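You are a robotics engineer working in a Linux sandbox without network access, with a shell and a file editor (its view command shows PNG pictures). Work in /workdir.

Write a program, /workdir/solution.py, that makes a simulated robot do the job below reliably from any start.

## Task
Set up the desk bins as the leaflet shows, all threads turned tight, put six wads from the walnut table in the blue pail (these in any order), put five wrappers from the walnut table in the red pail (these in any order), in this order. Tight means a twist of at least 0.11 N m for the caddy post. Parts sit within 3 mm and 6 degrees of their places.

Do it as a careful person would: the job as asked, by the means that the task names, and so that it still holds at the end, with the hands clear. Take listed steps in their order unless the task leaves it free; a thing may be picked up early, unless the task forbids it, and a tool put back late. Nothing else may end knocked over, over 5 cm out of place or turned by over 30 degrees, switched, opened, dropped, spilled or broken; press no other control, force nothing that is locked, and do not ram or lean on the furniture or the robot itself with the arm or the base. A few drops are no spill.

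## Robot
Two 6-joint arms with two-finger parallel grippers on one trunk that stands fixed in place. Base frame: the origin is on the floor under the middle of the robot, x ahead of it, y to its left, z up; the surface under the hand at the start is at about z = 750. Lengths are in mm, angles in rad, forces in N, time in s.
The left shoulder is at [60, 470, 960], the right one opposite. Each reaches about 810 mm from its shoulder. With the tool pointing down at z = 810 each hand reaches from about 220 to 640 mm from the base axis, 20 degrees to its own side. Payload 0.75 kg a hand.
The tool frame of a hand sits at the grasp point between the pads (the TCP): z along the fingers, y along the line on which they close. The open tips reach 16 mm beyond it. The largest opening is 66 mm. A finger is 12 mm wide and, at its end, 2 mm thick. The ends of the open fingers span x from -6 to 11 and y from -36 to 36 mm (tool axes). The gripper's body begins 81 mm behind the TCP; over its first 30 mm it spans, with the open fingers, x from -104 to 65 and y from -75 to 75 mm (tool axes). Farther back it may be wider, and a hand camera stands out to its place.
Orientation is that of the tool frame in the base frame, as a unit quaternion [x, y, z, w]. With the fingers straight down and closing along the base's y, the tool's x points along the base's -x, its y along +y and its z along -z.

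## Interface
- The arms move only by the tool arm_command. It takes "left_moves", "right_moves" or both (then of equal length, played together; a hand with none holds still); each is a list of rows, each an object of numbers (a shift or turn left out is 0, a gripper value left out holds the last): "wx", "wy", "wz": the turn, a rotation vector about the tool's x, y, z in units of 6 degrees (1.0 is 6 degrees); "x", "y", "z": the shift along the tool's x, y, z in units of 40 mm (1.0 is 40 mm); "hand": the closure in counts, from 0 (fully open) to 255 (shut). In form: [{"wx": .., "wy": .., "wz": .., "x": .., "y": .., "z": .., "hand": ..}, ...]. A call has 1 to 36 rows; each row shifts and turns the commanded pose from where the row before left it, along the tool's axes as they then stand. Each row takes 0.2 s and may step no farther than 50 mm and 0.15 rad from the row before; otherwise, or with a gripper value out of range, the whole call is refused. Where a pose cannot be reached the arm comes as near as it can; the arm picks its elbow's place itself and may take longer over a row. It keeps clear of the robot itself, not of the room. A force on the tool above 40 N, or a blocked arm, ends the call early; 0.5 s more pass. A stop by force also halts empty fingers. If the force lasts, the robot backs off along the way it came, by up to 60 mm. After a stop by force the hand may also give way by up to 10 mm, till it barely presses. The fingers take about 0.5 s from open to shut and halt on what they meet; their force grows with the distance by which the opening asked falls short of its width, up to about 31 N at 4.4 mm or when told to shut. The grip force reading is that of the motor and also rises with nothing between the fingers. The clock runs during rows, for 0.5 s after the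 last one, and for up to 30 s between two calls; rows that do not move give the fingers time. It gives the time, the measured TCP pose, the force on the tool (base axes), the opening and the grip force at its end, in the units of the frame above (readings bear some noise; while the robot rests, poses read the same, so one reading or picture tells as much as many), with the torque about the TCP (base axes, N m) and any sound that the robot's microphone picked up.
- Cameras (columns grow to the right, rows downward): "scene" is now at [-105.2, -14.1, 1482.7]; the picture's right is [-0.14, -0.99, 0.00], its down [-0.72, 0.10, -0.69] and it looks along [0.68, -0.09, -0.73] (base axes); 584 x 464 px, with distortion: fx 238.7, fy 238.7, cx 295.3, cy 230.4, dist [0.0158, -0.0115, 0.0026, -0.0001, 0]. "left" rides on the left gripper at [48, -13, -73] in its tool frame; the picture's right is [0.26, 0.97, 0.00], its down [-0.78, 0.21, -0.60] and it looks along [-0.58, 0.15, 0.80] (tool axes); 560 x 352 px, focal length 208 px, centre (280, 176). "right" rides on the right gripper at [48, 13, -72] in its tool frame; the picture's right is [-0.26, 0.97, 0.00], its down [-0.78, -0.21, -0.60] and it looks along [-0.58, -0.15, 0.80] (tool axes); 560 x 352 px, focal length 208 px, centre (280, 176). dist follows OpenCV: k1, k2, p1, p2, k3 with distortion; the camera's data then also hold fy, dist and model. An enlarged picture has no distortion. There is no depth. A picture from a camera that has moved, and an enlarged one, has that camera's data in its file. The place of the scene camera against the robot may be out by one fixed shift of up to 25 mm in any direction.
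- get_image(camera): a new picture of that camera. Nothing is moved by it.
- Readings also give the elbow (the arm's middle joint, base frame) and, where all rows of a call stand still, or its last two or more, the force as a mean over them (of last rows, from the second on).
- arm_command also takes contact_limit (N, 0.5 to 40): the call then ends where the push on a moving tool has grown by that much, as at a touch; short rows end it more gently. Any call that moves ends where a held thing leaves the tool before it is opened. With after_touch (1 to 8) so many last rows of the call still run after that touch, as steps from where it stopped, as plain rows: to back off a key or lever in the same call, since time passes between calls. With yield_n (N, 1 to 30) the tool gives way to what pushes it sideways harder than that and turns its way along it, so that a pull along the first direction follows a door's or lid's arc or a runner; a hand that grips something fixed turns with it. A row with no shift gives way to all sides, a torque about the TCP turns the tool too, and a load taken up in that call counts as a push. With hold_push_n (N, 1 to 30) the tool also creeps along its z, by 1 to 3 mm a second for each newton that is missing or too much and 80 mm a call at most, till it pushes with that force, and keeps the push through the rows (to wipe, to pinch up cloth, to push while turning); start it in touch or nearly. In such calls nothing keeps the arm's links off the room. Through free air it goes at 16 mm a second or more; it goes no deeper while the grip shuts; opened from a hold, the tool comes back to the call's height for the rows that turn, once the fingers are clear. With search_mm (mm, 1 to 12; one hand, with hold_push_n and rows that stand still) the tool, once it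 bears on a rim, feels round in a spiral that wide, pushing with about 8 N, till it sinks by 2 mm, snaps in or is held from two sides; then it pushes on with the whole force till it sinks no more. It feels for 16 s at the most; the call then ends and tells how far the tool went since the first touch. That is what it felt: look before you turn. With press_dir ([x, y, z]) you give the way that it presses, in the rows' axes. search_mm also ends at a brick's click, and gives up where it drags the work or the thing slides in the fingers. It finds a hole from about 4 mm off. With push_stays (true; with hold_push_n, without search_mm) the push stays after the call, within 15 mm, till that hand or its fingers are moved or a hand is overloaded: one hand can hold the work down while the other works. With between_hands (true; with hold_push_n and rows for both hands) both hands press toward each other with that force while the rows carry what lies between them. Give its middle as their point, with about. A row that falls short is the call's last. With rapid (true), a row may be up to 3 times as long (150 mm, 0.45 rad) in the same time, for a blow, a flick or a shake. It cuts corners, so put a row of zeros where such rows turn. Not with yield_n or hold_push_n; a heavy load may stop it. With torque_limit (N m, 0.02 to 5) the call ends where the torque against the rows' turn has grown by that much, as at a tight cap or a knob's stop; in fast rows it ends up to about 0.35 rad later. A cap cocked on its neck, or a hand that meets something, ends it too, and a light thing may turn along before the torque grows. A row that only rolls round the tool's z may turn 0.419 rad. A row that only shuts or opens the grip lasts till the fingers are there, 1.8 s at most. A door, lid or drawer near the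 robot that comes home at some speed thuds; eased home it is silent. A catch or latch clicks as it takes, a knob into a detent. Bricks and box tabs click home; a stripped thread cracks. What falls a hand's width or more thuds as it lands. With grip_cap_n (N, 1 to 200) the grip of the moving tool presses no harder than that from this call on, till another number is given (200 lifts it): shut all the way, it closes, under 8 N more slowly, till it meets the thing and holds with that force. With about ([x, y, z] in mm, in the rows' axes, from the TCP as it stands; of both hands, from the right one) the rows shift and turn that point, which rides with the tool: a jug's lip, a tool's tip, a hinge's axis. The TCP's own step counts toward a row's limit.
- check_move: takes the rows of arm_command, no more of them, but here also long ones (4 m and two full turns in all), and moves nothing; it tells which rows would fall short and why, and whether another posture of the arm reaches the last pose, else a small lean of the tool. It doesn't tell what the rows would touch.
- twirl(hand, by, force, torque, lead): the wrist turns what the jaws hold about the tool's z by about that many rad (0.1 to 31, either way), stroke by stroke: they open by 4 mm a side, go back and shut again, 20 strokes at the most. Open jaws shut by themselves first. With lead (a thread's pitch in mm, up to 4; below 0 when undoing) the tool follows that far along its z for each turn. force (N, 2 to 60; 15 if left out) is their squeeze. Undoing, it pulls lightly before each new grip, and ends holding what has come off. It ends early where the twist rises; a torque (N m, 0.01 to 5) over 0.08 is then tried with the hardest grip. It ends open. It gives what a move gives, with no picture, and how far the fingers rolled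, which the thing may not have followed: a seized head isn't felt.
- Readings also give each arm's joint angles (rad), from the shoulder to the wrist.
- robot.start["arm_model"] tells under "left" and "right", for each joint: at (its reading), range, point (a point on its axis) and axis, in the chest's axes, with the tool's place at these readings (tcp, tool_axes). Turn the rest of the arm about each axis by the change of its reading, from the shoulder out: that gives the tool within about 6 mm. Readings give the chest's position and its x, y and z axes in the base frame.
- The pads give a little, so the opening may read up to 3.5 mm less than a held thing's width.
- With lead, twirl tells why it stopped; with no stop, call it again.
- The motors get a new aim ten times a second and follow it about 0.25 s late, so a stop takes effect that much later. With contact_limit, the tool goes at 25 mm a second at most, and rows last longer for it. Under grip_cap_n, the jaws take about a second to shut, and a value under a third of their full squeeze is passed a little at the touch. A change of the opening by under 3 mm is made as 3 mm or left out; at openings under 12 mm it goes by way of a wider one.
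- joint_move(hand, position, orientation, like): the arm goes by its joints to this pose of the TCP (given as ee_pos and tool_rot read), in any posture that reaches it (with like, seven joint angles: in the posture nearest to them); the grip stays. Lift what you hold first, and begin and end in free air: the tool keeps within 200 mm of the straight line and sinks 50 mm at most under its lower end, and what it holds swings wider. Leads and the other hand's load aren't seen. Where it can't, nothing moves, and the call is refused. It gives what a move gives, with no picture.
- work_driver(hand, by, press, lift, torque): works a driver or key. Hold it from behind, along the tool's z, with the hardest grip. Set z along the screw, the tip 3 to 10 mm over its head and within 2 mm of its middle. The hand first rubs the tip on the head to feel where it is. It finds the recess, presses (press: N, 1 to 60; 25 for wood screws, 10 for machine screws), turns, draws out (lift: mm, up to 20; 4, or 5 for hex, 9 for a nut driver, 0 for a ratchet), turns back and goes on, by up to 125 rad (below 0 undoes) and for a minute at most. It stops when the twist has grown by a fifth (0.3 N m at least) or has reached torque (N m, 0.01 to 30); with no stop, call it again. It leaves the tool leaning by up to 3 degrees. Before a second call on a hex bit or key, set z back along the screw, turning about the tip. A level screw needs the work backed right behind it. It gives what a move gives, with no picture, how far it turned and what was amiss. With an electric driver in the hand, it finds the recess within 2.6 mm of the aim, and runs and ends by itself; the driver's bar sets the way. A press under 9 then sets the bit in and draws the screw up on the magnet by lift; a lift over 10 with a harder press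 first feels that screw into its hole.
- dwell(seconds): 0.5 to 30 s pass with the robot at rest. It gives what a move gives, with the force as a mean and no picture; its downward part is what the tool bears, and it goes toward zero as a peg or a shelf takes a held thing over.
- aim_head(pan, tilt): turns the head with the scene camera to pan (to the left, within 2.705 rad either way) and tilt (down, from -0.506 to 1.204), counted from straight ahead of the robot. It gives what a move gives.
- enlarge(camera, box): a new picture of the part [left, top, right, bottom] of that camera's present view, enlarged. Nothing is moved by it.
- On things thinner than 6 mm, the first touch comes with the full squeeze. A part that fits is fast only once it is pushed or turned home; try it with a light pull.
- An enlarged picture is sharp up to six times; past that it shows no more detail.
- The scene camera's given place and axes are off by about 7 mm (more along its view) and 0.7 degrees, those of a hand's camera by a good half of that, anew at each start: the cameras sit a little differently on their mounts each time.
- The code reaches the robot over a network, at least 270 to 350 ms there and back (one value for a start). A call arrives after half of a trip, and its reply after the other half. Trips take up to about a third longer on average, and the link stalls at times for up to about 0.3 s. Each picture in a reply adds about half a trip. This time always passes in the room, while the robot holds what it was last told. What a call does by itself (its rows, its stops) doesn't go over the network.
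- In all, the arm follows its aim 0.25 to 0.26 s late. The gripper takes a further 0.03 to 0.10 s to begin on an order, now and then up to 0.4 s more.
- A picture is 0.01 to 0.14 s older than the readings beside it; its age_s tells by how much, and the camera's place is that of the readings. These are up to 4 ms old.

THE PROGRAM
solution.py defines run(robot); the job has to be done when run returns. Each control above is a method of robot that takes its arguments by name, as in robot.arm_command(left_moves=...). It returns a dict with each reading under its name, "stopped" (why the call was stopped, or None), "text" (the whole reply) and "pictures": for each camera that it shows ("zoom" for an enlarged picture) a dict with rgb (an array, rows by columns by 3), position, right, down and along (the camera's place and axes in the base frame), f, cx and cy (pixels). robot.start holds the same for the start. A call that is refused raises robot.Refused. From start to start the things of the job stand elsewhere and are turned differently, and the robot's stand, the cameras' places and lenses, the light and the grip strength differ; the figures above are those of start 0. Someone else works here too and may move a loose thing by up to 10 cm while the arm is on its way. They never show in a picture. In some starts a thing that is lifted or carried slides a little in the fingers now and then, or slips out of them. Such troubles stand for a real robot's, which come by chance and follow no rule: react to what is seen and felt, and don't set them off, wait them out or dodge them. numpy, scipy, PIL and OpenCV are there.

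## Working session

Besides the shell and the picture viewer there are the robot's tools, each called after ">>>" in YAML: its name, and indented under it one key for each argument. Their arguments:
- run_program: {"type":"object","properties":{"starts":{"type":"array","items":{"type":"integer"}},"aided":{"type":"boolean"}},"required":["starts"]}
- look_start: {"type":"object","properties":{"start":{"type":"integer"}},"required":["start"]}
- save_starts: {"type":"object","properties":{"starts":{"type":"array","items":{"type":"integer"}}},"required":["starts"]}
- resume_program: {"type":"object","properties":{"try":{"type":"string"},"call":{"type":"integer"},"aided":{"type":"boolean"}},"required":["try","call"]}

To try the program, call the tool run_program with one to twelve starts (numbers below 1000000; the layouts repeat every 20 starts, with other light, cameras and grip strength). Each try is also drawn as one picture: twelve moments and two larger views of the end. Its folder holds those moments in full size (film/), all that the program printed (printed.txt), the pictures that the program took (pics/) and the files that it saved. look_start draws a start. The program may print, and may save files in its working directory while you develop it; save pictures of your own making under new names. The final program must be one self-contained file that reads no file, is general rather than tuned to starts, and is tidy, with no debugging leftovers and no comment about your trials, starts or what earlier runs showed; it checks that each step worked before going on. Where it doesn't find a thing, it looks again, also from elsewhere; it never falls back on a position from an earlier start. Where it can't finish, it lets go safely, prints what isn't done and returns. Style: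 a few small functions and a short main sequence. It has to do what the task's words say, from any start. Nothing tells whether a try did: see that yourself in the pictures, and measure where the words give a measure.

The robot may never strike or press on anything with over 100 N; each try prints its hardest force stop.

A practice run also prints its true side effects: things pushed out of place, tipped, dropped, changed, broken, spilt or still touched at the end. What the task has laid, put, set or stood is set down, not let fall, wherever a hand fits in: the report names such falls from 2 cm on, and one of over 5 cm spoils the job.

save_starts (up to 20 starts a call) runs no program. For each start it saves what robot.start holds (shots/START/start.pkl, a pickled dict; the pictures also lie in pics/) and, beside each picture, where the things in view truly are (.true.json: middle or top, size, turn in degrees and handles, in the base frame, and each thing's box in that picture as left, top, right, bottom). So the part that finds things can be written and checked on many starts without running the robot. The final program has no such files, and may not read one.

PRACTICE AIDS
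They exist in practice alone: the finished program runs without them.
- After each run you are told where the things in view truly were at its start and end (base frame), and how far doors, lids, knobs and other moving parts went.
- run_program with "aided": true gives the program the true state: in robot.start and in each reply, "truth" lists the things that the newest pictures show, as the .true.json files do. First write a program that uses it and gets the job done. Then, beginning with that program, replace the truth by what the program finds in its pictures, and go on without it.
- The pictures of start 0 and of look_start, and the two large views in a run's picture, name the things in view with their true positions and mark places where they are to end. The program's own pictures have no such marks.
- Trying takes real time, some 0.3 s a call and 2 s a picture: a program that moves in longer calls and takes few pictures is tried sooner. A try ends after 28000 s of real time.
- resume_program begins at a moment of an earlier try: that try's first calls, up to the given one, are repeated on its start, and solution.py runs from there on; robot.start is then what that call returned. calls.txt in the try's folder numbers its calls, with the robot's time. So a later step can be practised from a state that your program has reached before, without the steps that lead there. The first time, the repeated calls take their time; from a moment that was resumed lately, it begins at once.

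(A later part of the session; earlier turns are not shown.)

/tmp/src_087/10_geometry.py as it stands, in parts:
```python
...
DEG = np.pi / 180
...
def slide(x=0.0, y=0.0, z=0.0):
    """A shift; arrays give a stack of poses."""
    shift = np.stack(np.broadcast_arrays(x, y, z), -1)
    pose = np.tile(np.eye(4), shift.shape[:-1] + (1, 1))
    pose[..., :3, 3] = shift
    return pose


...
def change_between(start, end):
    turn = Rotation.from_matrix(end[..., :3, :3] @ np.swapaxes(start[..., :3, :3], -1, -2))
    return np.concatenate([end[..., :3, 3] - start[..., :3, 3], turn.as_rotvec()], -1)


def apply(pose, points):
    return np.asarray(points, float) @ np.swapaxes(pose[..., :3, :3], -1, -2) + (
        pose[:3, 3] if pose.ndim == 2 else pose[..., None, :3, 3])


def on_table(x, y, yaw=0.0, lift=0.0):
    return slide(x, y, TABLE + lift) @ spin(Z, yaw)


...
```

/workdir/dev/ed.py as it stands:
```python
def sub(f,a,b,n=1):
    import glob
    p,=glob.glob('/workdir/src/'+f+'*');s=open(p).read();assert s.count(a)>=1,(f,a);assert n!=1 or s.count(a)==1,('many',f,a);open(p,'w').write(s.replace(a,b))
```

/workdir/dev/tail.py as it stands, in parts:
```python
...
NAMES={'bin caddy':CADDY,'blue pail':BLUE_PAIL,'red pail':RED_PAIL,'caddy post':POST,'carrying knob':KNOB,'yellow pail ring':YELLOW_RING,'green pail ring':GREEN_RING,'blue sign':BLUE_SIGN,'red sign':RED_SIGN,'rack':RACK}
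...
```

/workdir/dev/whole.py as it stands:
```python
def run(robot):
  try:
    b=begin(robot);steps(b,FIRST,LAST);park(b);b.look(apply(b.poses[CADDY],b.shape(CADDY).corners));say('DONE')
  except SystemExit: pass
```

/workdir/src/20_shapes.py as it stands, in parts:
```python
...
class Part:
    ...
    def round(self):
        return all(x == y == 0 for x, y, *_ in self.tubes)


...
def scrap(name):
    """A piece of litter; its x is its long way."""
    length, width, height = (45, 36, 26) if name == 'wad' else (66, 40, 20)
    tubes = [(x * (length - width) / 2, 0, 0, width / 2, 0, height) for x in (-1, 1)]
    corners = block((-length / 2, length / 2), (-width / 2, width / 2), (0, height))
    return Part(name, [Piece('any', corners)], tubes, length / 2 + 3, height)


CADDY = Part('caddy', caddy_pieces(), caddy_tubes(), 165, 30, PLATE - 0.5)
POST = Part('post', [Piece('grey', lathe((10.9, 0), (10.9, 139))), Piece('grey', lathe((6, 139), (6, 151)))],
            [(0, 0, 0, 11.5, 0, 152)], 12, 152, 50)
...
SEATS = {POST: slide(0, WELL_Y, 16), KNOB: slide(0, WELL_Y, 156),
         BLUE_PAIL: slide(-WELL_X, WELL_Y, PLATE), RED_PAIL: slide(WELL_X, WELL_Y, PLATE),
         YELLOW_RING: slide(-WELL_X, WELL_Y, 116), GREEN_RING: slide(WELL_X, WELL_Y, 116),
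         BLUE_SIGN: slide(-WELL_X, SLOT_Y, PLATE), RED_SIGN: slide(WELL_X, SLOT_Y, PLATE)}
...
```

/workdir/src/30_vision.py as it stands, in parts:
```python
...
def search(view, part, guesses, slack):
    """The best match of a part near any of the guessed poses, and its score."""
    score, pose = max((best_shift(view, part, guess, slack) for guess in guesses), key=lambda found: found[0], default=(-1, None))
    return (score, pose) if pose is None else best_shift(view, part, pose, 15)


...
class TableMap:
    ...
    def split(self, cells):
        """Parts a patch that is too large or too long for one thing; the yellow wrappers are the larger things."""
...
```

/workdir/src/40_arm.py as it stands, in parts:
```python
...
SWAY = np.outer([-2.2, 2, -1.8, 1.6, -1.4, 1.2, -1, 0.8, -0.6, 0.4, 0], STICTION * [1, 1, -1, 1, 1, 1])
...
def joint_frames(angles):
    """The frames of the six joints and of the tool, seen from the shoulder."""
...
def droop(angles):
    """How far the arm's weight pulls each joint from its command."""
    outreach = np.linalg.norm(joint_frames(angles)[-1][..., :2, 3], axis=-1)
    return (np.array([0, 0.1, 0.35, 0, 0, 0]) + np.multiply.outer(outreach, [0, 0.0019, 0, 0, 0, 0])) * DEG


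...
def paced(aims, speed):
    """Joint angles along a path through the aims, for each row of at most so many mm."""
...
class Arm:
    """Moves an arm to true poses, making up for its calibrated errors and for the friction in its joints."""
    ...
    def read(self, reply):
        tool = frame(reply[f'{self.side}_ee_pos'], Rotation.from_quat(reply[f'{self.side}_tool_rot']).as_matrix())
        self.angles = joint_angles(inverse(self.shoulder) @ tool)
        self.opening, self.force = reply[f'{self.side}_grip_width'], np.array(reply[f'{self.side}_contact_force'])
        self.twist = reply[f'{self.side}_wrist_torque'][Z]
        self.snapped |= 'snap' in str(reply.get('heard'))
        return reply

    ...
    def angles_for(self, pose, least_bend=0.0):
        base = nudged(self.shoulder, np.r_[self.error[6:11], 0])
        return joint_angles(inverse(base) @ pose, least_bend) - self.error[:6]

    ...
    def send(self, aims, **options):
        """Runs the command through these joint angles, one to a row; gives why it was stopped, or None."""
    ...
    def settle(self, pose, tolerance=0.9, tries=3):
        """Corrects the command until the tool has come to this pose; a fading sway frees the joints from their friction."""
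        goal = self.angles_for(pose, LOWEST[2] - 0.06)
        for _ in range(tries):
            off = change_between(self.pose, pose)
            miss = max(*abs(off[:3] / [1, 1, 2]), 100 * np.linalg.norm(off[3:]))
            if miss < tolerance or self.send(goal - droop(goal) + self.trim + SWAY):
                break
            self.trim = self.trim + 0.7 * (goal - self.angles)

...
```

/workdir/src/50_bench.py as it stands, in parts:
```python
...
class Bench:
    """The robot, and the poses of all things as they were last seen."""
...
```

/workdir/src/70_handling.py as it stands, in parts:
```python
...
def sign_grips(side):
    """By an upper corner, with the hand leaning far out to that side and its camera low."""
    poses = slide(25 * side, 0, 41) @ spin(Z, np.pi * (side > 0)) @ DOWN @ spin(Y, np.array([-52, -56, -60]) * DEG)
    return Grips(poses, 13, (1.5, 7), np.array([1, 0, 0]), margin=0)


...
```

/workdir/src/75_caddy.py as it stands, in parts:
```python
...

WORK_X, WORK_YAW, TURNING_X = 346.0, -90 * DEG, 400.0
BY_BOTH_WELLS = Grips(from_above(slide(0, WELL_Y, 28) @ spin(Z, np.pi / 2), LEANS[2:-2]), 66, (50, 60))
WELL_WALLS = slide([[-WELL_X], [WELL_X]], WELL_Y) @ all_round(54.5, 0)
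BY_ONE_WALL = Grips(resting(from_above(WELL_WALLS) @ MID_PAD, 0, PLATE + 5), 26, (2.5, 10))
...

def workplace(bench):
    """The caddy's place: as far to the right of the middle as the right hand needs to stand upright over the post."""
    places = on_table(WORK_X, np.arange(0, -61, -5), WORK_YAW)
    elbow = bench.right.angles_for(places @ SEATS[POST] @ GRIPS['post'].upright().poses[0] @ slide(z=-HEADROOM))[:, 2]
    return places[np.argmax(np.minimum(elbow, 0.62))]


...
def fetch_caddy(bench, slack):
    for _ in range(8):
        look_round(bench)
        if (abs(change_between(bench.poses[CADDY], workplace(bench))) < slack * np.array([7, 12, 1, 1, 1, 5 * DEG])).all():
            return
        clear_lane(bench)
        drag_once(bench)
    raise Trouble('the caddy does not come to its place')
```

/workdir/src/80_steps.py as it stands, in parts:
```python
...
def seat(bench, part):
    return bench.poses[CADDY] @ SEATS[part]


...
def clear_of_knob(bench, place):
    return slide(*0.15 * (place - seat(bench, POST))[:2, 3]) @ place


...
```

```bash
cd /workdir && cat > solution.py <<'EOF'
import numpy as np
from scipy.spatial.transform import Rotation as R
def run(robot):
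    s=robot.start
    p=np.array(s['left_ee_pos']);Q=R.from_quat(s['left_tool_rot'])
    print(Q.as_matrix().round(3))
    def ok(pos,rot):
        up=p+[25,0,0]
        r1=Q.inv().apply(up-p)/40
        d=Q.inv().apply(pos-up)/40;w=(Q.inv()*rot).as_rotvec()/np.radians(6)
        t=robot.check_move(left_moves=[dict(zip('xyz',map(float,r1))),dict(zip(('x','y','z','wx','wy','wz'),map(float,[*d,*w])))])['text']
        return t
    print(ok(p+[-10,0,0],Q))
    for name,rot in (('as is',Q),('lean-8',Q*R.from_euler('y',8,degrees=True)),('lean+8',Q*R.from_euler('y',-8,degrees=True)),('yaw-6',R.from_euler('z',-6,degrees=True)*Q),('yaw+6',R.from_euler('z',6,degrees=True)*Q)):
        out=[]
        for z in (790,800,810,825):
            lo,hi=200,290
            for _ in range(6):
                m=(lo+hi)/2
                if "body" in ok(np.array([m,110,z]),rot): lo=m
                else: hi=m
            out.append((z,round(hi,1)))
        print(name,rot.apply([0,0,1]).round(2),out)
EOF
```

```text
(no output)
```

>>> resume_program:
  try: "087_start158"
  call: 1015

```text
start 158: the program ran to its end; ended at 1700 s after 121 calls; force stops 0; side effects: bins blue sign is still touched; picture: runs/089_start158/film.png
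truly, at the start (base frame, mm): bin caddy middle [560.0, -64.0, 765.0], turned -92.0 degrees; blue pail middle [631.0, 234.0, 810.0], turned 83.0 degrees; blue sign middle [445.0, -480.0, 779.0], turned -77.0 degrees; red pail middle [595.0, -305.0, 810.0], turned -90.0 degrees; red sign middle [411.0, -487.0, 779.0], turned -77.0 degrees; caddy post middle [480.0, -472.0, 834.0], turned 103.0 degrees; carrying knob middle [519.0, 252.0, 767.0], turned -67.0 degrees; yellow pail ring middle [619.0, 456.0, 758.0], turned 49.0 degrees; green pail ring middle [597.0, -489.0, 758.0], turned -82.0 degrees; wad middle [426.0, 99.0, 763.0], turned -164.0 degrees; wad middle [433.0, -66.0, 763.0], turned 93.0 degrees; wad middle [362.0, 340.0, 762.0], turned 40.0 degrees; wad middle [283.0, -421.0, 762.0], turned -67.0 degrees; wad middle [298.0, 70.0, 761.0], turned 0.0 degrees; wad middle [482.0, -326.0, 763.0], turned 105.0 degrees; wrapper middle [512.0, 158.0, 760.0], turned 11.0 degrees
truly, at the end (base frame, mm): bin caddy middle [340.0, 2.0, 765.0], turned -86.0 degrees; blue pail middle [347.0, 84.0, 818.0], turned -84.0 degrees; blue sign middle [262.0, 87.0, 812.0], turned -86.0 degrees; red pail middle [360.0, -79.0, 818.0], turned -87.0 degrees; red sign middle [284.0, -82.0, 779.0], turned -86.0 degrees; caddy post middle [354.0, 3.0, 842.0], turned -84.0 degrees; carrying knob middle [354.0, 3.0, 923.0], turned -123.0 degrees; yellow pail ring middle [347.0, 84.0, 874.0], turned 49.0 degrees; green pail ring middle [360.0, -79.0, 874.0], turned 12.0 degrees; wad middle [291.0, 312.0, 761.0], turned 0.0 degrees; blue pail top [347.0, 84.0, 762.0], turned -84.0 degrees; wad middle [351.0, 272.0, 763.0], turned -74.0 degrees; wad middle [332.0, 422.0, 763.0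], turned 89.0 degrees; wad middle [283.0, -421.0, 762.0], turned -67.0 degrees; wad middle [362.0, 340.0, 762.0], turned 40.0 degrees; wad middle [482.0, -326.0, 763.0], turned 105.0 degrees
[[ 0.087  0.996  0.014]
 [ 0.43  -0.025 -0.902]
 [-0.898  0.084 -0.431]]
every row is in reach
as is [ 0.01 -0.9  -0.43] [(790, 236.6), (800, 243.6), (810, 249.2), (825, 201.4)]
lean-8 [ 0.03 -0.83 -0.55] [(790, 252.0), (800, 250.6), (810, 246.4), (825, 201.4)]
lean+8 [ 0.   -0.95 -0.3 ] [(790, 201.4), (800, 201.4), (810, 215.5), (825, 225.3)]
yaw-6 [-0.08 -0.9  -0.43] [(790, 243.6), (800, 242.2), (810, 240.8), (825, 201.4)]
yaw+6 [ 0.11 -0.9  -0.43] [(790, 226.7), (800, 219.7), (810, 215.5), (825, 201.4)]
```

```bash
cd /workdir && cat > /tmp/e.py <<'EOF'
exec(open('dev/ed.py').read())
sub('75','''WORK_X, WORK_YAW, TURNING_X = 346.0, -90 * DEG, 400.0
''','''WORK_X, WORK_YAW, TURNING_X = 346.0, -90 * DEG, 400.0
BODY_X = 256.0  # by its own readings, the robot lets a hand with a sign come no nearer to its body
''')
sub('75','''def workplace(bench):
    """The caddy's place: as far to the right of the middle as the right hand needs to stand upright over the post."""
    places = on_table(WORK_X, np.arange(0, -61, -5), WORK_YAW)
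''','''def room_for_signs(bench, caddy):
    """How much nearer than at this pose the caddy could stand, for both hands still to get to the signs' slots."""
    angles = [arm.angles_for(caddy @ SEATS[sign] @ sign_grips(-arm.sign).poses[0]) for arm, sign in zip(bench.arms, SIGNS)]
    return (bench.left.shoulder @ joint_frames(np.array(angles))[-1])[:, 0, 3].min() - BODY_X


def workplace(bench):
    """The caddy's place: as far ahead as the signs need, as far right as the right hand needs to stand upright over the post."""
    ahead = WORK_X + max(16 - room_for_signs(bench, on_table(WORK_X, 0, WORK_YAW)), 0)
    places = on_table(ahead, np.arange(0, -61, -5), WORK_YAW)
''')
sub('75','''        if (abs(change_between(bench.poses[CADDY], workplace(bench))) < slack * np.array([7, 12, 1, 1, 1, 5 * DEG])).all():
            return
''','''        off = abs(change_between(bench.poses[CADDY], workplace(bench)))
        if (off < slack * np.array([7, 12, 1, 1, 1, 5 * DEG])).all() and room_for_signs(bench, bench.poses[CADDY]) > 0:
            return
''')
sub('80','''    return slide(*0.15 * (place - seat(bench, POST))[:2, 3]) @ place
''','''    return slide(y=0.15 * (place - seat(bench, POST))[1, 3]) @ place
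''')
sub('40','''            if miss < tolerance or self.send(goal - droop(goal) + self.trim + SWAY):
                break
''','''            aims = goal - droop(goal) + self.trim + SWAY
            if miss < tolerance or self.send(np.vstack([paced([self.aim, aims[0]], 40), aims[1:]])):
                break
''')
EOF
python3 /tmp/e.py && python3 dev/build.py dev/whole.py && cat dev/build.py && cat > /tmp/t.py <<'EOF'
import sys,glob,re,os,io,pickle,numpy as np
os.chdir('/tmp')
sys.path.insert(0,'/workdir');import solution as S
os.chdir('/workdir')
class U(pickle.Unpickler):
    def persistent_load(s,i): return S.NAMES[i[1]] if i[0]=='n' else None if i[0]=='r' else S.scrap(i[1])
out=[]
for f in sorted(glob.glob('runs/0[78]*/trace.txt')):
    T=open(f).read();m=re.search(r'checkpoint put the blue sign in (\d+)',T)
    if not m: continue
    try: d=U(open(os.path.dirname(f)+f'/state{m[1]}.pkl','rb')).load()
    except Exception as e: print(f,e);continue
    b=S.Bench.__new__(S.Bench);arms=[]
    for x in d['arms']:
        a=S.Arm.__new__(S.Arm);vars(a).update(x);arms.append(a)
    b.left,b.right=b.arms=tuple(arms)
    last={};obs=[]
    for l in T.split('\n'):
        k=re.search(r'arm_c ([lr]) .*?p=\[([^\]]*)\]',l)
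        if k: last[k[1]]=np.array(k[2].split(),float)
        k=re.search(r'is_down (blue|red) sign True',l)
        if k and '<9.0' in l: obs.append(last['l' if k[1]=='blue' else 'r'][0])
    if len(obs)==2: out.append((S.room_for_signs(b,d['poses'][S.CADDY])+S.BODY_X,min(obs),*S.workplace(b)[:2,3],f))
A=np.array([o[:4] for o in out]);print(len(A),(A[:,0]-A[:,1]).mean(),(A[:,0]-A[:,1]).std())
for o in sorted(out)[:12]: print(np.round(o[:4],1),o[4])
print(np.sort(A[:,2]).round()[-15:],np.sort(A[:,3])[:15])
EOF
python3 /tmp/t.py
```

```text
#!/usr/bin/env python3
# build.py [experiment.py [RUN:STATE[:FIRST[:LAST]] ...]]
import sys,glob,base64,zlib,re
s=''.join(open(f).read() for f in sorted(glob.glob('/workdir/src/*.py')))
if len(sys.argv)>1:
    R=[]
    for a in sys.argv[2:]:
        run,n,first,last=(a.split(':')+['0','99'][len(a.split(':'))-2:])
        t=[float(l.split()[1]) for l in open(f'/workdir/runs/{run}/calls.txt') if l.split()[0]==n][0]
        R.append((t,int(n),int(first),int(last),base64.b64encode(zlib.compress(open(f'/workdir/runs/{run}/state{n}.pkl','rb').read())).decode()))
    s+=open('/workdir/dev/tail.py').read()+f'RESUMES={R!r}\n'+open(sys.argv[1]).read()
open('/workdir/solution.py','w').write(s.rstrip()+'\n');compile(s,'s','exec')
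75 0.5876534125016868 0.7914233094690856
[254.9 253.8 347.4   0. ] runs/070_start77/trace.txt
[261.5 260.2 347.8 -10. ] runs/082_start119/trace.txt
[262.5 260.9 346.    0. ] runs/079_start100/trace.txt
[262.5 261.6 347.5   0. ] runs/070_start82/trace.txt
[265.6 265.4 347.  -10. ] runs/070_start79/trace.txt
[266.  264.8 346.   -5. ] runs/081_start108/trace.txt
[266.1 265.4 347.  -10. ] runs/079_start99/trace.txt
[267.3 266.7 346.    0. ] runs/072_start68/trace.txt
[267.5 266.8 346.    0. ] runs/070_start67/trace.txt
[267.5 265.8 348.    0. ] runs/079_start117/trace.txt
[268.2 265.9 346.7 -10. ] runs/086_start139/trace.txt
[269.  268.1 346.    0. ] runs/071_start68/trace.txt
[346. 346. 346. 347. 347. 347. 347. 347. 347. 347. 347. 348. 348. 348. 348.] [-10. -10. -10. -10.  -5.  -5.  -5.  -5.  -5.  -5.  -5.  -5.  -5.  -5.   0.]
```

>>> run_program:
  starts: [158,159,160,161,162,163,164,165,166,167,168,169]

```text
start 158: the program ran to its end; ended at 1914 s after 1101 calls; force stops 0; side effects: none; picture: runs/090_start158/film.png
truly, at the start (base frame, mm): bin caddy middle [560.0, -64.0, 765.0], turned -92.0 degrees; blue pail middle [631.0, 234.0, 810.0], turned 83.0 degrees; blue sign middle [445.0, -480.0, 779.0], turned -77.0 degrees; red pail middle [595.0, -305.0, 810.0], turned -90.0 degrees; red sign middle [411.0, -487.0, 779.0], turned -77.0 degrees; caddy post middle [480.0, -472.0, 834.0], turned 103.0 degrees; carrying knob middle [519.0, 252.0, 767.0], turned -67.0 degrees; yellow pail ring middle [619.0, 456.0, 758.0], turned 49.0 degrees; green pail ring middle [597.0, -489.0, 758.0], turned -82.0 degrees; wad middle [426.0, 99.0, 763.0], turned -164.0 degrees; wad middle [433.0, -66.0, 763.0], turned 93.0 degrees; wad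 middle [362.0, 340.0, 762.0], turned 40.0 degrees; wad middle [283.0, -421.0, 762.0], turned -67.0 degrees; wad middle [298.0, 70.0, 761.0], turned 0.0 degrees; wad middle [482.0, -326.0, 763.0], turned 105.0 degrees; wrapper middle [512.0, 158.0, 760.0], turned 11.0 degrees
truly, at the end (base frame, mm): bin caddy middle [341.0, -2.0, 765.0], turned -92.0 degrees; blue pail middle [359.0, 76.0, 818.0], turned -89.0 degrees; blue sign middle [282.0, 81.0, 779.0], turned -92.0 degrees; red pail middle [352.0, -82.0, 818.0], turned -94.0 degrees; red sign middle [278.0, -79.0, 779.0], turned -92.0 degrees; caddy post middle [355.0, -2.0, 842.0], turned 180.0 degrees; carrying knob middle [355.0, -2.0, 923.0], turned -129.0 degrees; yellow pail ring middle [359.0, 76.0, 874.0], turned -35.0 degrees; green pail ring middle [352.0, -82.0, 874.0], turned -138.0 degrees; wad middle [336.0, 101.0, 776.0], turned 50.0 degrees; blue pail top [359.0, 76.0, 762.0], turned -89.0 degrees; wad middle [330.0, 56.0, 792.0], turned -61.0 degrees; wad middle [377.0, 61.0, 775.0], turned 119.0 degrees; wad middle [347.0, 69.0, 782.0], turned 46.0 degrees; wad middle [381.0, 98.0, 779.0], turned 171.0 degrees; wad middle [355.0, 97.0, 799.0], turned -158.0 degrees
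[607] trouble mount green ring . : the green ring does not go into its place
[652] trouble mount green ring . : the green ring has tipped in the fingers
[1101] DONE

start 159: the program ran to its end; ended at 1560 s after 808 calls; force stops 0; side effects: bins knob is still touched; picture: runs/090_start159/film.png
truly, at the start (base frame, mm): bin caddy middle [549.0, -165.0, 765.0], turned -93.0 degrees; blue pail middle [634.0, 78.0, 810.0], turned -163.0 degrees; blue sign middle [445.0, -542.0, 779.0], turned -100.0 degrees; red pail middle [667.0, -406.0, 810.0], turned -78.0 degrees; red sign middle [411.0, -536.0, 779.0], turned -100.0 degrees; caddy post middle [480.0, -548.0, 834.0], turned 80.0 degrees; carrying knob middle [311.0, 253.0, 767.0], turned 12.0 degrees; yellow pail ring middle [720.0, 292.0, 758.0], turned -65.0 degrees; green pail ring middle [664.0, -601.0, 758.0], turned -129.0 degrees; wad middle [353.0, -372.0, 762.0], turned 125.0 degrees; wad middle [346.0, -266.0, 763.0], turned -19.0 degrees; wad middle [337.0, -587.0, 763.0], turned -158.0 degrees; wad middle [490.0, 124.0, 762.0], turned -113.0 degrees; wad middle [415.0, -152.0, 763.0], turned -15.0 degrees; wad middle [545.0, 405.0, 761.0], turned -171.0 degrees; wrapper middle [348.0, -488.0, 760.0], turned 87.0 degrees
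truly, at the end (base frame, mm): bin caddy middle [348.0, -8.0, 765.0], turned -90.0 degrees; blue pail middle [604.0, 142.0, 810.0], turned -165.0 degrees; blue sign middle [444.0, -542.0, 779.0], turned -100.0 degrees; red pail middle [667.0, -406.0, 810.0], turned -78.0 degrees; red sign middle [410.0, -536.0, 779.0], turned -100.0 degrees; caddy post middle [449.0, -22.0, 766.0], turned -109.0 degrees; carrying knob middle [365.0, -9.0, 949.0], turned 144.0 degrees; yellow pail ring middle [720.0, 292.0, 758.0], turned -65.0 degrees; green pail ring middle [664.0, -601.0, 758.0], turned -129.0 degrees; wad middle [330.0, 329.0, 763.0], turned -61.0 degrees; blue pail top [604.0, 142.0, 754.0], turned -165.0 degrees; wad middle [396.0, 304.0, 762.0], turned 66.0 degrees; wad middle [267.0, -258.0, 763.0], turned -15.0 degrees; wad middle [545.0, 405.0, 761.0], turned -171.0 degrees; wrapper middle [427.0, -361.0, 760.0], turned -49.0 degrees; wrapper middle [537.0, -449.0, 759.0], turned 21.0 degrees
[93] trouble fetch_caddy 1 : the wrapper has slipped out of the fingers
[335] trouble screw_post : the post does not go into its place
[450] trouble mount knob . : the knob does not snap home
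[475] trouble mount knob . : the knob does not snap home
[518] trouble mount knob . : the knob does not snap home
[543] trouble mount knob . : the knob does not snap home
[568] trouble mount knob . : the knob does not snap home
[614] trouble mount knob . : the knob does not snap home
[639] trouble mount knob . : the knob does not snap home
[664] trouble mount knob . : the knob does not snap home
[711] trouble mount knob . : the knob does not snap home
[736] trouble mount knob . : the knob does not snap home
[761] trouble mount knob . : the knob does not snap home
[808] trouble mount knob . : the knob does not snap home
[808] FAILED attempt Trouble(Trouble('the knob does not snap home'))

start 160: the program ran to its end; ended at 1629 s after 912 calls; force stops 0; side effects: none; picture: runs/090_start160/film.png
truly, at the start (base frame, mm): bin caddy middle [580.0, -99.0, 765.0], turned -88.0 degrees; blue pail middle [664.0, 139.0, 810.0], turned 90.0 degrees; blue sign middle [516.0, -536.0, 779.0], turned -112.0 degrees; red pail middle [629.0, -343.0, 810.0], turned 171.0 degrees; red sign middle [484.0, -523.0, 779.0], turned -112.0 degrees; caddy post middle [549.0, -549.0, 834.0], turned 68.0 degrees; carrying knob middle [599.0, 267.0, 767.0], turned -85.0 degrees; yellow pail ring middle [749.0, 300.0, 758.0], turned -24.0 degrees; green pail ring middle [684.0, -509.0, 758.0], turned 98.0 degrees; wad middle [388.0, -365.0, 763.0], turned -69.0 degrees; wad middle [368.0, 16.0, 763.0], turned -30.0 degrees; wad middle [478.0, -347.0, 763.0], turned -31.0 degrees; wad middle [297.0, -339.0, 762.0], turned -31.0 degrees; wad middle [430.0, 150.0, 761.0], turned -76.0 degrees; wad middle [348.0, 145.0, 762.0], turned 12.0 degrees; wrapper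 middle [702.0, -218.0, 760.0], turned 90.0 degrees
truly, at the end (base frame, mm): bin caddy middle [336.0, -3.0, 765.0], turned -91.0 degrees; blue pail middle [352.0, 76.0, 818.0], turned -91.0 degrees; blue sign middle [277.0, 77.0, 779.0], turned -90.0 degrees; red pail middle [348.0, -85.0, 818.0], turned -91.0 degrees; red sign middle [275.0, -81.0, 779.0], turned -91.0 degrees; caddy post middle [350.0, -3.0, 842.0], turned -97.0 degrees; carrying knob middle [350.0, -3.0, 923.0], turned -145.0 degrees; yellow pail ring middle [352.0, 76.0, 874.0], turned -23.0 degrees; green pail ring middle [348.0, -85.0, 874.0], turned -173.0 degrees; wad middle [341.0, 107.0, 779.0], turned 19.0 degrees; blue pail top [352.0, 76.0, 762.0], turned -91.0 degrees; wad middle [321.0, 73.0, 778.0], turned 70.0 degrees; wad middle [352.0, 77.0, 773.0], turned -103.0 degrees; wad middle [374.0, 50.0, 780.0], turned -133.0 degrees; wad middle [383.0, 88.0, 779.0], turned 115.0 degrees; wad middle [355.0, 81.0, 798.0], turned 65.0 degrees
[912] DONE

start 161: the program ran to its end; ended at 3140 s after 1470 calls; force stops 0; side effects: none; picture: runs/090_start161/film.png
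truly, at the start (base frame, mm): bin caddy middle [630.0, -91.0, 765.0], turned -87.0 degrees; blue pail middle [647.0, 147.0, 810.0], turned 8.0 degrees; blue sign middle [504.0, -569.0, 779.0], turned -84.0 degrees; red pail middle [660.0, -368.0, 810.0], turned 101.0 degrees; red sign middle [470.0, -573.0, 779.0], turned -84.0 degrees; caddy post middle [539.0, -565.0, 834.0], turned 96.0 degrees; carrying knob middle [424.0, 258.0, 767.0], turned 85.0 degrees; yellow pail ring middle [739.0, 331.0, 758.0], turned -157.0 degrees; green pail ring middle [767.0, -543.0, 758.0], turned 145.0 degrees; wad middle [474.0, -65.0, 763.0], turned -36.0 degrees; wad middle [375.0, -2.0, 763.0], turned 25.0 degrees; wad middle [491.0, -144.0, 762.0], turned 149.0 degrees; wad middle [420.0, 357.0, 761.0], turned -63.0 degrees; wad middle [477.0, -444.0, 763.0], turned -166.0 degrees; wad middle [393.0, -548.0, 762.0], turned 8.0 degrees; wrapper middle [468.0, 175.0, 760.0], turned 178.0 degrees
truly, at the end (base frame, mm): bin caddy middle [339.0, 0.0, 765.0], turned -90.0 degrees; blue pail middle [354.0, 79.0, 818.0], turned -90.0 degrees; blue sign middle [278.0, 79.0, 779.0], turned -91.0 degrees; red pail middle [353.0, -80.0, 818.0], turned -93.0 degrees; red sign middle [277.0, -79.0, 779.0], turned -90.0 degrees; caddy post middle [353.0, 0.0, 842.0], turned 16.0 degrees; carrying knob middle [353.0, 0.0, 923.0], turned 23.0 degrees; yellow pail ring middle [354.0, 79.0, 874.0], turned -159.0 degrees; green pail ring middle [353.0, -80.0, 874.0], turned 173.0 degrees; wad middle [363.0, 48.0, 778.0], turned 35.0 degrees; blue pail top [354.0, 79.0, 762.0], turned -90.0 degrees; wad middle [352.0, 78.0, 775.0], turned -138.0 degrees; wad middle [421.0, 30.0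, 767.0], turned -113.0 degrees; wad middle [386.0, 85.0, 779.0], turned -96.0 degrees; wad middle [365.0, 112.0, 784.0], turned 0.0 degrees; wad middle [352.0, 84.0, 800.0], turned 105.0 degrees
[155] trouble fetch_caddy 1 : the wrapper has slipped out of the fingers
[184] trouble fetch_caddy 1 : the fingers missed the wrapper
[814] trouble bin_piece wad blue pail : the wad has slipped out of the fingers
[874] trouble bin_piece wad blue pail : the wad has slipped out of the fingers
[960] trouble bin_piece wad blue pail : no further wad is to be had
[1023] trouble bin_piece wad blue pail : no further wad is to be had
[1065] trouble bin_piece wad blue pail : no further wad is to be had
[1184] trouble bin_piece wad blue pail : the wad is no longer where it was
[1198] trouble bin_piece wad blue pail : the wad is no longer where it was
[1242] trouble bin_piece wad blue pail : no further wad is to be had
[1258] trouble bin_piece wad blue pail : the wad is no longer where it was
[1296] trouble bin_piece wad blue pail : the wad is no longer where it was
[1339] trouble bin_piece wad blue pail : no further wad is to be had
[1384] trouble bin_piece wad blue pail : the wad is no longer where it was
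[1426] trouble bin_piece wad blue pail : no further wad is to be had
[1470] trouble bin_piece wad blue pail : the wad is no longer where it was
[1470] FAILED attempt Trouble(Trouble('the wad is no longer where it was'))

start 162: the program ran to its end; ended at 1501 s after 853 calls; force stops 1, the hardest at 40 N; side effects: none; picture: runs/090_start162/film.png
truly, at the start (base frame, mm): bin caddy middle [536.0, -160.0, 765.0], turned -90.0 degrees; blue pail middle [643.0, 77.0, 810.0], turned 6.0 degrees; blue sign middle [451.0, -562.0, 779.0], turned -86.0 degrees; red pail middle [632.0, -403.0, 810.0], turned -87.0 degrees; red sign middle [416.0, -565.0, 779.0], turned -86.0 degrees; caddy post middle [486.0, -560.0, 834.0], turned 94.0 degrees; carrying knob middle [436.0, 371.0, 767.0], turned 7.0 degrees; yellow pail ring middle [583.0, 230.0, 758.0], turned -84.0 degrees; green pail ring middle [702.0, -593.0, 758.0], turned -126.0 degrees; wad middle [516.0, 385.0, 761.0], turned 166.0 degrees; wad middle [308.0, -569.0, 762.0], turned 166.0 degrees; wad middle [694.0, -207.0, 763.0], turned 60.0 degrees; wad middle [309.0, 269.0, 762.0], turned 42.0 degrees; wad middle [429.0, 57.0, 763.0], turned 91.0 degrees; wad middle [506.0, -373.0, 763.0], turned -177.0 degrees; wrapper middle [321.0, -173.0, 760.0], turned 150.0 degrees
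truly, at the end (base frame, mm): bin caddy middle [339.0, 2.0, 765.0], turned -90.0 degrees; blue pail middle [351.0, 82.0, 818.0], turned -90.0 degrees; blue sign middle [278.0, 81.0, 779.0], turned -90.0 degrees; red pail middle [354.0, -78.0, 818.0], turned -90.0 degrees; red sign middle [277.0, -77.0, 779.0], turned -91.0 degrees; caddy post middle [353.0, 2.0, 842.0], turned -72.0 degrees; carrying knob middle [353.0, 2.0, 923.0], turned -54.0 degrees; yellow pail ring middle [351.0, 82.0, 874.0], turned -119.0 degrees; green pail ring middle [354.0, -78.0, 874.0], turned -35.0 degrees; wad middle [347.0, 92.0, 775.0], turned 135.0 degrees; blue pail top [351.0, 82.0, 762.0], turned -90.0 degrees; wad middle [341.0, 50.0, 781.0], turned -60.0 degrees; wad middle [380.0, 75.0, 773.0], turned 80.0 degrees; wad middle [357.0, 76.0, 794.0], turned 95.0 degrees; wad middle [359.0, 117.0, 792.0], turned 130.0 degrees; wrapper middle [336.0, -90.0, 783.0], turned 140.0 degrees
[765] trouble bin_piece wrapper red pail : the wrapper did not come up
[853] DONE

start 163: the program ran to its end; ended at 1526 s after 869 calls; force stops 0; side effects: none; picture: runs/090_start163/film.png
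truly, at the start (base frame, mm): bin caddy middle [616.0, 103.0, 765.0], turned -85.0 degrees; blue pail middle [640.0, 370.0, 810.0], turned -84.0 degrees; blue sign middle [485.0, -315.0, 779.0], turned -90.0 degrees; red pail middle [687.0, -163.0, 810.0], turned -101.0 degrees; red sign middle [450.0, -315.0, 779.0], turned -90.0 degrees; caddy post middle [520.0, -315.0, 834.0], turned 90.0 degrees; carrying knob middle [576.0, 491.0, 767.0], turned -90.0 degrees; yellow pail ring middle [767.0, 570.0, 758.0], turned -134.0 degrees; green pail ring middle [687.0, -332.0, 758.0], turned -107.0 degrees; wad middle [535.0, 302.0, 763.0], turned -100.0 degrees; wad middle [294.0, 55.0, 763.0], turned 72.0 degrees; wad middle [569.0, -139.0, 763.0], turned -7.0 degrees; wad middle [387.0, 314.0, 762.0], turned 172.0 degrees; wad middle [435.0, 398.0, 761.0], turned -159.0 degrees; wad middle [274.0, -313.0, 762.0], turned -61.0 degrees; wrapper middle [448.0, 513.0, 760.0], turned -126.0 degrees
truly, at the end (base frame, mm): bin caddy middle [343.0, -10.0, 765.0], turned -92.0 degrees; blue pail middle [360.0, 69.0, 818.0], turned -90.0 degrees; blue sign middle [285.0, 72.0, 779.0], turned -91.0 degrees; red pail middle [356.0, -91.0, 818.0], turned -91.0 degrees; red sign middle [280.0, -88.0, 779.0], turned -92.0 degrees; caddy post middle [357.0, -11.0, 842.0], turned -145.0 degrees; carrying knob middle [357.0, -11.0, 923.0], turned -91.0 degrees; yellow pail ring middle [360.0, 69.0, 874.0], turned 134.0 degrees; green pail ring middle [356.0, -91.0, 874.0], turned -110.0 degrees; blue pail top [360.0, 69.0, 762.0], turned -90.0 degrees; wad middle [330.0, 88.0, 802.0], turned 52.0 degrees; wad middle [366.0, 37.0, 776.0], turned -164.0 degrees; wad middle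 [359.0, 73.0, 773.0], turned -152.0 degrees; wad middle [328.0, 57.0, 778.0], turned -75.0 degrees; wad middle [393.0, 61.0, 783.0], turned 70.0 degrees; wrapper middle [385.0, -68.0, 788.0], turned -131.0 degrees
[869] DONE

start 164: the program ran to its end; ended at 1670 s after 956 calls; force stops 0; side effects: none; picture: runs/090_start164/film.png
truly, at the start (base frame, mm): bin caddy middle [576.0, -62.0, 765.0], turned 78.0 degrees; blue pail middle [616.0, 179.0, 810.0], turned -95.0 degrees; blue sign middle [469.0, -429.0, 779.0], turned -90.0 degrees; red pail middle [603.0, -310.0, 810.0], turned -94.0 degrees; red sign middle [434.0, -429.0, 779.0], turned -90.0 degrees; caddy post middle [504.0, -429.0, 834.0], turned 90.0 degrees; carrying knob middle [520.0, 459.0, 767.0], turned 32.0 degrees; yellow pail ring middle [763.0, 373.0, 758.0], turned -18.0 degrees; green pail ring middle [718.0, -512.0, 758.0], turned 29.0 degrees; wad middle [495.0, 191.0, 762.0], turned -63.0 degrees; wad middle [411.0, -18.0, 761.0], turned 5.0 degrees; wad middle [346.0, -344.0, 762.0], turned -51.0 degrees; wad middle [265.0, -23.0, 763.0], turned -37.0 degrees; wad middle [388.0, 165.0, 763.0], turned -158.0 degrees; wad middle [466.0, -323.0, 763.0], turned 141.0 degrees; wrapper middle [393.0, -113.0, 760.0], turned 159.0 degrees
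truly, at the end (base frame, mm): bin caddy middle [348.0, 2.0, 765.0], turned -90.0 degrees; blue pail middle [360.0, 81.0, 818.0], turned -86.0 degrees; blue sign middle [286.0, 82.0, 779.0], turned -90.0 degrees; red pail middle [360.0, -78.0, 818.0], turned -89.0 degrees; red sign middle [287.0, -77.0, 779.0], turned -90.0 degrees; caddy post middle [362.0, 2.0, 842.0], turned -137.0 degrees; carrying knob middle [362.0, 2.0, 923.0], turned -57.0 degrees; yellow pail ring middle [360.0, 81.0, 874.0], turned -15.0 degrees; green pail ring middle [360.0, -78.0, 874.0], turned 123.0 degrees; blue pail top [360.0, 81.0, 762.0], turned -86.0 degrees; wad middle [385.0, 103.0, 791.0], turned 122.0 degrees; wad middle [346.0, 51.0, 782.0], turned 159.0 degrees; wad middle [362.0, 85.0, 774.0], turned 38.0 degrees; wad middle [360.0, 80.0, 800.0], turned 63.0 degrees; red pail top [360.0, -78.0, 762.0], turned -89.0 degrees; wrapper middle [352.0, -77.0, 772.0], turned 133.0 degrees
[956] DONE

start 165: the program ran to its end; ended at 1618 s after 922 calls; force stops 0; side effects: none; picture: runs/090_start165/film.png
truly, at the start (base frame, mm): bin caddy middle [514.0, 153.0, 765.0], turned -85.0 degrees; blue pail middle [628.0, 412.0, 810.0], turned -114.0 degrees; blue sign middle [377.0, -298.0, 779.0], turned -112.0 degrees; red pail middle [602.0, -98.0, 810.0], turned -178.0 degrees; red sign middle [345.0, -285.0, 779.0], turned -112.0 degrees; caddy post middle [410.0, -311.0, 834.0], turned 68.0 degrees; carrying knob middle [511.0, 457.0, 767.0], turned -2.0 degrees; yellow pail ring middle [669.0, 640.0, 758.0], turned 74.0 degrees; green pail ring middle [730.0, -356.0, 758.0], turned 54.0 degrees; wad middle [424.0, 503.0, 761.0],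 turned 179.0 degrees; wad middle [683.0, 131.0, 763.0], turned -179.0 degrees; wad middle [301.0, -116.0, 763.0], turned -57.0 degrees; wad middle [409.0, -102.0, 762.0], turned -87.0 degrees; wad middle [374.0, 84.0, 763.0], turned -53.0 degrees; wad middle [280.0, 174.0, 762.0], turned 161.0 degrees; wrapper middle [727.0, -219.0, 760.0], turned 16.0 degrees
truly, at the end (base frame, mm): bin caddy middle [343.0, 5.0, 765.0], turned -91.0 degrees; blue pail middle [358.0, 84.0, 818.0], turned -90.0 degrees; blue sign middle [284.0, 85.0, 779.0], turned -91.0 degrees; red pail middle [357.0, -74.0, 818.0], turned -90.0 degrees; red sign middle [281.0, -74.0, 779.0], turned -91.0 degrees; caddy post middle [357.0, 5.0, 842.0], turned 3.0 degrees; carrying knob middle [357.0, 5.0, 923.0], turned -93.0 degrees; yellow pail ring middle [358.0, 84.0, 874.0], turned -20.0 degrees; green pail ring middle [357.0, -74.0, 874.0], turned 52.0 degrees; wad middle [370.0, 116.0, 779.0], turned 149.0 degrees; blue pail top [358.0, 84.0, 762.0], turned -90.0 degrees; wad middle [365.0, 88.0, 798.0], turned -38.0 degrees; wad middle [351.0, 51.0, 778.0], turned -23.0 degrees; wad middle [364.0, 80.0, 774.0], turned -67.0 degrees; wad middle [335.0, 103.0, 776.0], turned -117.0 degrees; wad middle [327.0, 72.0, 793.0], turned 89.0 degrees
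[119] trouble fetch_caddy 1 : the fingers missed the wad
[922] DONE

start 166: the program ran to its end; ended at 1494 s after 829 calls; force stops 0; side effects: none; picture: runs/090_start166/film.png
truly, at the start (base frame, mm): bin caddy middle [537.0, -57.0, 765.0], turned -89.0 degrees; blue pail middle [599.0, 182.0, 810.0], turned -94.0 degrees; blue sign middle [424.0, -507.0, 779.0], turned -109.0 degrees; red pail middle [665.0, -346.0, 810.0], turned -93.0 degrees; red sign middle [391.0, -496.0, 779.0], turned -109.0 degrees; caddy post middle [457.0, -518.0, 834.0], turned 71.0 degrees; carrying knob middle [568.0, 295.0, 767.0], turned 88.0 degrees; yellow pail ring middle [615.0, 452.0, 758.0], turned 149.0 degrees; green pail ring middle [673.0, -549.0, 758.0], turned -168.0 degrees; wad middle [673.0, -131.0, 762.0], turned 105.0 degrees; wad middle [409.0, -277.0, 762.0], turned -145.0 degrees; wad middle [305.0, -287.0, 763.0], turned 164.0 degrees; wad middle [346.0, 339.0, 763.0], turned -81.0 degrees; wad middle [272.0, 10.0, 761.0], turned 76.0 degrees; wad middle [320.0, -168.0, 763.0], turned 167.0 degrees; wrapper middle [361.0, 130.0, 760.0], turned -18.0 degrees
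truly, at the end (base frame, mm): bin caddy middle [343.0, -5.0, 765.0], turned -90.0 degrees; blue pail middle [356.0, 76.0, 818.0], turned -87.0 degrees; blue sign middle [282.0, 74.0, 779.0], turned -90.0 degrees; red pail middle [357.0, -85.0, 818.0], turned -90.0 degrees; red sign middle [283.0, -85.0, 779.0], turned -90.0 degrees; caddy post middle [357.0, -5.0, 842.0], turned 146.0 degrees; carrying knob middle [357.0, -5.0, 923.0], turned 58.0 degrees; yellow pail ring middle [356.0, 76.0, 874.0], turned 57.0 degrees; green pail ring middle [357.0, -85.0, 874.0], turned -78.0 degrees; wad middle [349.0, 80.0, 773.0], turned -24.0 degrees; blue pail top [356.0, 76.0, 762.0], turned -87.0 degrees; wad middle [354.0, 67.0, 794.0], turned -10.0 degrees; wad middle [348.0, 45.0, 775.0], turned 173.0 degrees; wad middle [385.0, 92.0, 780.0], turned -43.0 degrees; wad middle [345.0, 109.0, 785.0], turned 91.0 degrees; wad middle [367.0, 104.0, 809.0], turned -59.0 degrees
[111] trouble fetch_caddy 1 : the wrapper has slipped out of the fingers
[829] DONE

start 167: the program ran to its end; ended at 1608 s after 968 calls; force stops 0; side effects: none; picture: runs/090_start167/film.png
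truly, at the start (base frame, mm): bin caddy middle [610.0, -118.0, 765.0], turned -90.0 degrees; blue pail middle [613.0, 124.0, 810.0], turned -83.0 degrees; blue sign middle [416.0, -510.0, 779.0], turned -65.0 degrees; red pail middle [559.0, -351.0, 810.0], turned 179.0 degrees; red sign middle [384.0, -525.0, 779.0], turned -65.0 degrees; caddy post middle [448.0, -496.0, 834.0], turned 115.0 degrees; carrying knob middle [292.0, -17.0, 767.0], turned 162.0 degrees; yellow pail ring middle [744.0, 297.0, 758.0], turned 163.0 degrees; green pail ring middle [685.0, -541.0, 758.0], turned 146.0 degrees; wad middle [371.0, 25.0, 763.0], turned 140.0 degrees; blue pail top [613.0, 124.0, 754.0], turned -83.0 degrees; wad middle [422.0, 138.0, 763.0], turned -146.0 degrees; wad middle [310.0, -293.0, 763.0], turned 75.0 degrees; wad middle [392.0, 293.0, 762.0], turned -84.0 degrees; wad middle [489.0, 64.0, 761.0], turned -12.0 degrees; wad middle [439.0, -302.0, 762.0], turned -151.0 degrees
truly, at the end (base frame, mm): bin caddy middle [344.0, -2.0, 765.0], turned -91.0 degrees; blue pail middle [359.0, 78.0, 818.0], turned -90.0 degrees; blue sign middle [284.0, 79.0, 779.0], turned -91.0 degrees; red pail middle [356.0, -82.0, 818.0], turned -89.0 degrees; red sign middle [283.0, -81.0, 779.0], turned -91.0 degrees; caddy post middle [358.0, -3.0, 842.0], turned -51.0 degrees; carrying knob middle [358.0, -3.0, 923.0], turned 147.0 degrees; yellow pail ring middle [359.0, 78.0, 874.0], turned 168.0 degrees; green pail ring middle [356.0, -82.0, 874.0], turned -123.0 degrees; wad middle [378.0, 61.0, 777.0], turned 173.0 degrees; blue pail top [359.0, 78.0, 762.0], turned -90.0 degrees; wad middle [330.0, 75.0, 780.0], turned -102.0 degrees; wad middle [353.0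, 92.0, 773.0], turned -20.0 degrees; wad middle [362.0, 88.0, 796.0], turned -109.0 degrees; wad middle [349.0, 44.0, 781.0], turned 162.0 degrees; wad middle [391.0, 91.0, 781.0], turned -7.0 degrees
[824] trouble bin_strays wad blue pail : the wad is no longer where it was
[836] trouble bin_strays wad blue pail : the wad is no longer where it was
[968] DONE

start 168: the program ran to its end; ended at 1642 s after 951 calls; force stops 0; side effects: none; picture: runs/090_start168/film.png
truly, at the start (base frame, mm): bin caddy middle [543.0, 66.0, 765.0], turned -92.0 degrees; blue pail middle [627.0, 370.0, 810.0], turned -75.0 degrees; blue sign middle [508.0, -359.0, 779.0], turned -100.0 degrees; red pail middle [672.0, -171.0, 810.0], turned -88.0 degrees; red sign middle [473.0, -353.0, 779.0], turned -100.0 degrees; caddy post middle [542.0, -365.0, 834.0], turned 80.0 degrees; carrying knob middle [519.0, 256.0, 767.0], turned 97.0 degrees; yellow pail ring middle [689.0, 575.0, 758.0], turned -68.0 degrees; green pail ring middle [709.0, -332.0, 758.0], turned -171.0 degrees; wad middle [349.0, -28.0, 763.0], turned -51.0 degrees; wad middle [314.0, -171.0, 762.0], turned 49.0 degrees; wad middle [385.0, 81.0, 762.0], turned -55.0 degrees; wad middle [440.0, 399.0, 761.0], turned -155.0 degrees; wad middle [677.0, 164.0, 763.0], turned -98.0 degrees; wad middle [451.0, -194.0, 763.0], turned -12.0 degrees; wrapper middle [415.0, 254.0, 760.0], turned -86.0 degrees
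truly, at the end (base frame, mm): bin caddy middle [340.0, -5.0, 765.0], turned -91.0 degrees; blue pail middle [354.0, 73.0, 818.0], turned -90.0 degrees; blue sign middle [280.0, 75.0, 779.0], turned -91.0 degrees; red pail middle [354.0, -87.0, 818.0], turned -91.0 degrees; red sign middle [277.0, -85.0, 779.0], turned -91.0 degrees; caddy post middle [354.0, -5.0, 842.0], turned -171.0 degrees; carrying knob middle [354.0, -5.0, 923.0], turned 66.0 degrees; yellow pail ring middle [354.0, 73.0, 874.0], turned 166.0 degrees; green pail ring middle [354.0, -87.0, 874.0], turned -169.0 degrees; blue pail top [354.0, 73.0, 762.0], turned -90.0 degrees; wad middle [388.0, 67.0, 781.0], turned 85.0 degrees; wad middle [350.0, 79.0, 774.0], turned -171.0 degrees; wad middle [376.0, 100.0, 782.0], turned 133.0 degrees; wad middle [354.0, 63.0, 791.0], turned -146.0 degrees; wad middle [341.0, 105.0, 785.0], turned -159.0 degrees; wrapper middle [330.0, -106.0, 792.0], turned -50.0 degrees
[418] trouble mount yellow ring . : the yellow ring is not to be seen
[490] trouble mount yellow ring . : the yellow ring does not go into its place
[951] DONE

start 169: the program ran to its end; ended at 1550 s after 906 calls; force stops 0; side effects: none; picture: runs/090_start169/film.png
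truly, at the start (base frame, mm): bin caddy middle [536.0, -60.0, 765.0], turned -90.0 degrees; blue pail middle [635.0, 190.0, 810.0], turned -104.0 degrees; blue sign middle [433.0, -467.0, 779.0], turned -95.0 degrees; red pail middle [517.0, -298.0, 810.0], turned -180.0 degrees; red sign middle [398.0, -464.0, 779.0], turned -95.0 degrees; caddy post middle [468.0, -470.0, 834.0], turned 85.0 degrees; carrying knob middle [425.0, 330.0, 767.0], turned -28.0 degrees; yellow pail ring middle [674.0, 392.0, 758.0], turned 171.0 degrees; green pail ring middle [719.0, -498.0, 758.0], turned -17.0 degrees; wad middle [419.0, -93.0, 763.0], turned -126.0 degrees; blue pail top [635.0, 190.0, 754.0], turned -104.0 degrees; wad middle [299.0, 84.0, 761.0], turned 179.0 degrees; wad middle [252.0, -340.0, 763.0], turned 121.0 degrees; wad middle [481.0, -568.0, 762.0], turned -80.0 degrees; wad middle [316.0, -4.0, 762.0], turned -74.0 degrees; wad middle [412.0, 20.0, 763.0], turned -158.0 degrees
truly, at the end (base frame, mm): bin caddy middle [342.0, -5.0, 765.0], turned -95.0 degrees; blue pail middle [362.0, 71.0, 818.0], turned -94.0 degrees; blue sign middle [289.0, 79.0, 779.0], turned -95.0 degrees; red pail middle [347.0, -87.0, 818.0], turned -97.0 degrees; red sign middle [274.0, -79.0, 779.0], turned -95.0 degrees; caddy post middle [356.0, -7.0, 842.0], turned 15.0 degrees; carrying knob middle [356.0, -7.0, 923.0], turned -34.0 degrees; yellow pail ring middle [362.0, 71.0, 874.0], turned 106.0 degrees; green pail ring middle [347.0, -87.0, 874.0], turned 68.0 degrees; wad middle [358.0, 103.0, 775.0], turned -180.0 degrees; blue pail top [362.0, 71.0, 762.0], turned -94.0 degrees; wad middle [337.0, 48.0, 779.0], turned -54.0 degrees; wad middle [385.0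, 88.0, 782.0], turned 68.0 degrees; wad middle [367.0, 56.0, 775.0], turned -56.0 degrees; wad middle [395.0, 59.0, 793.0], turned -114.0 degrees; wrapper middle [364.0, -102.0, 782.0], turned 34.0 degrees
[652] trouble bin_piece wad blue pail : the wad did not come up
[869] trouble bin_piece wrapper red pail : the wrapper has slipped out of the fingers
[906] DONE
```

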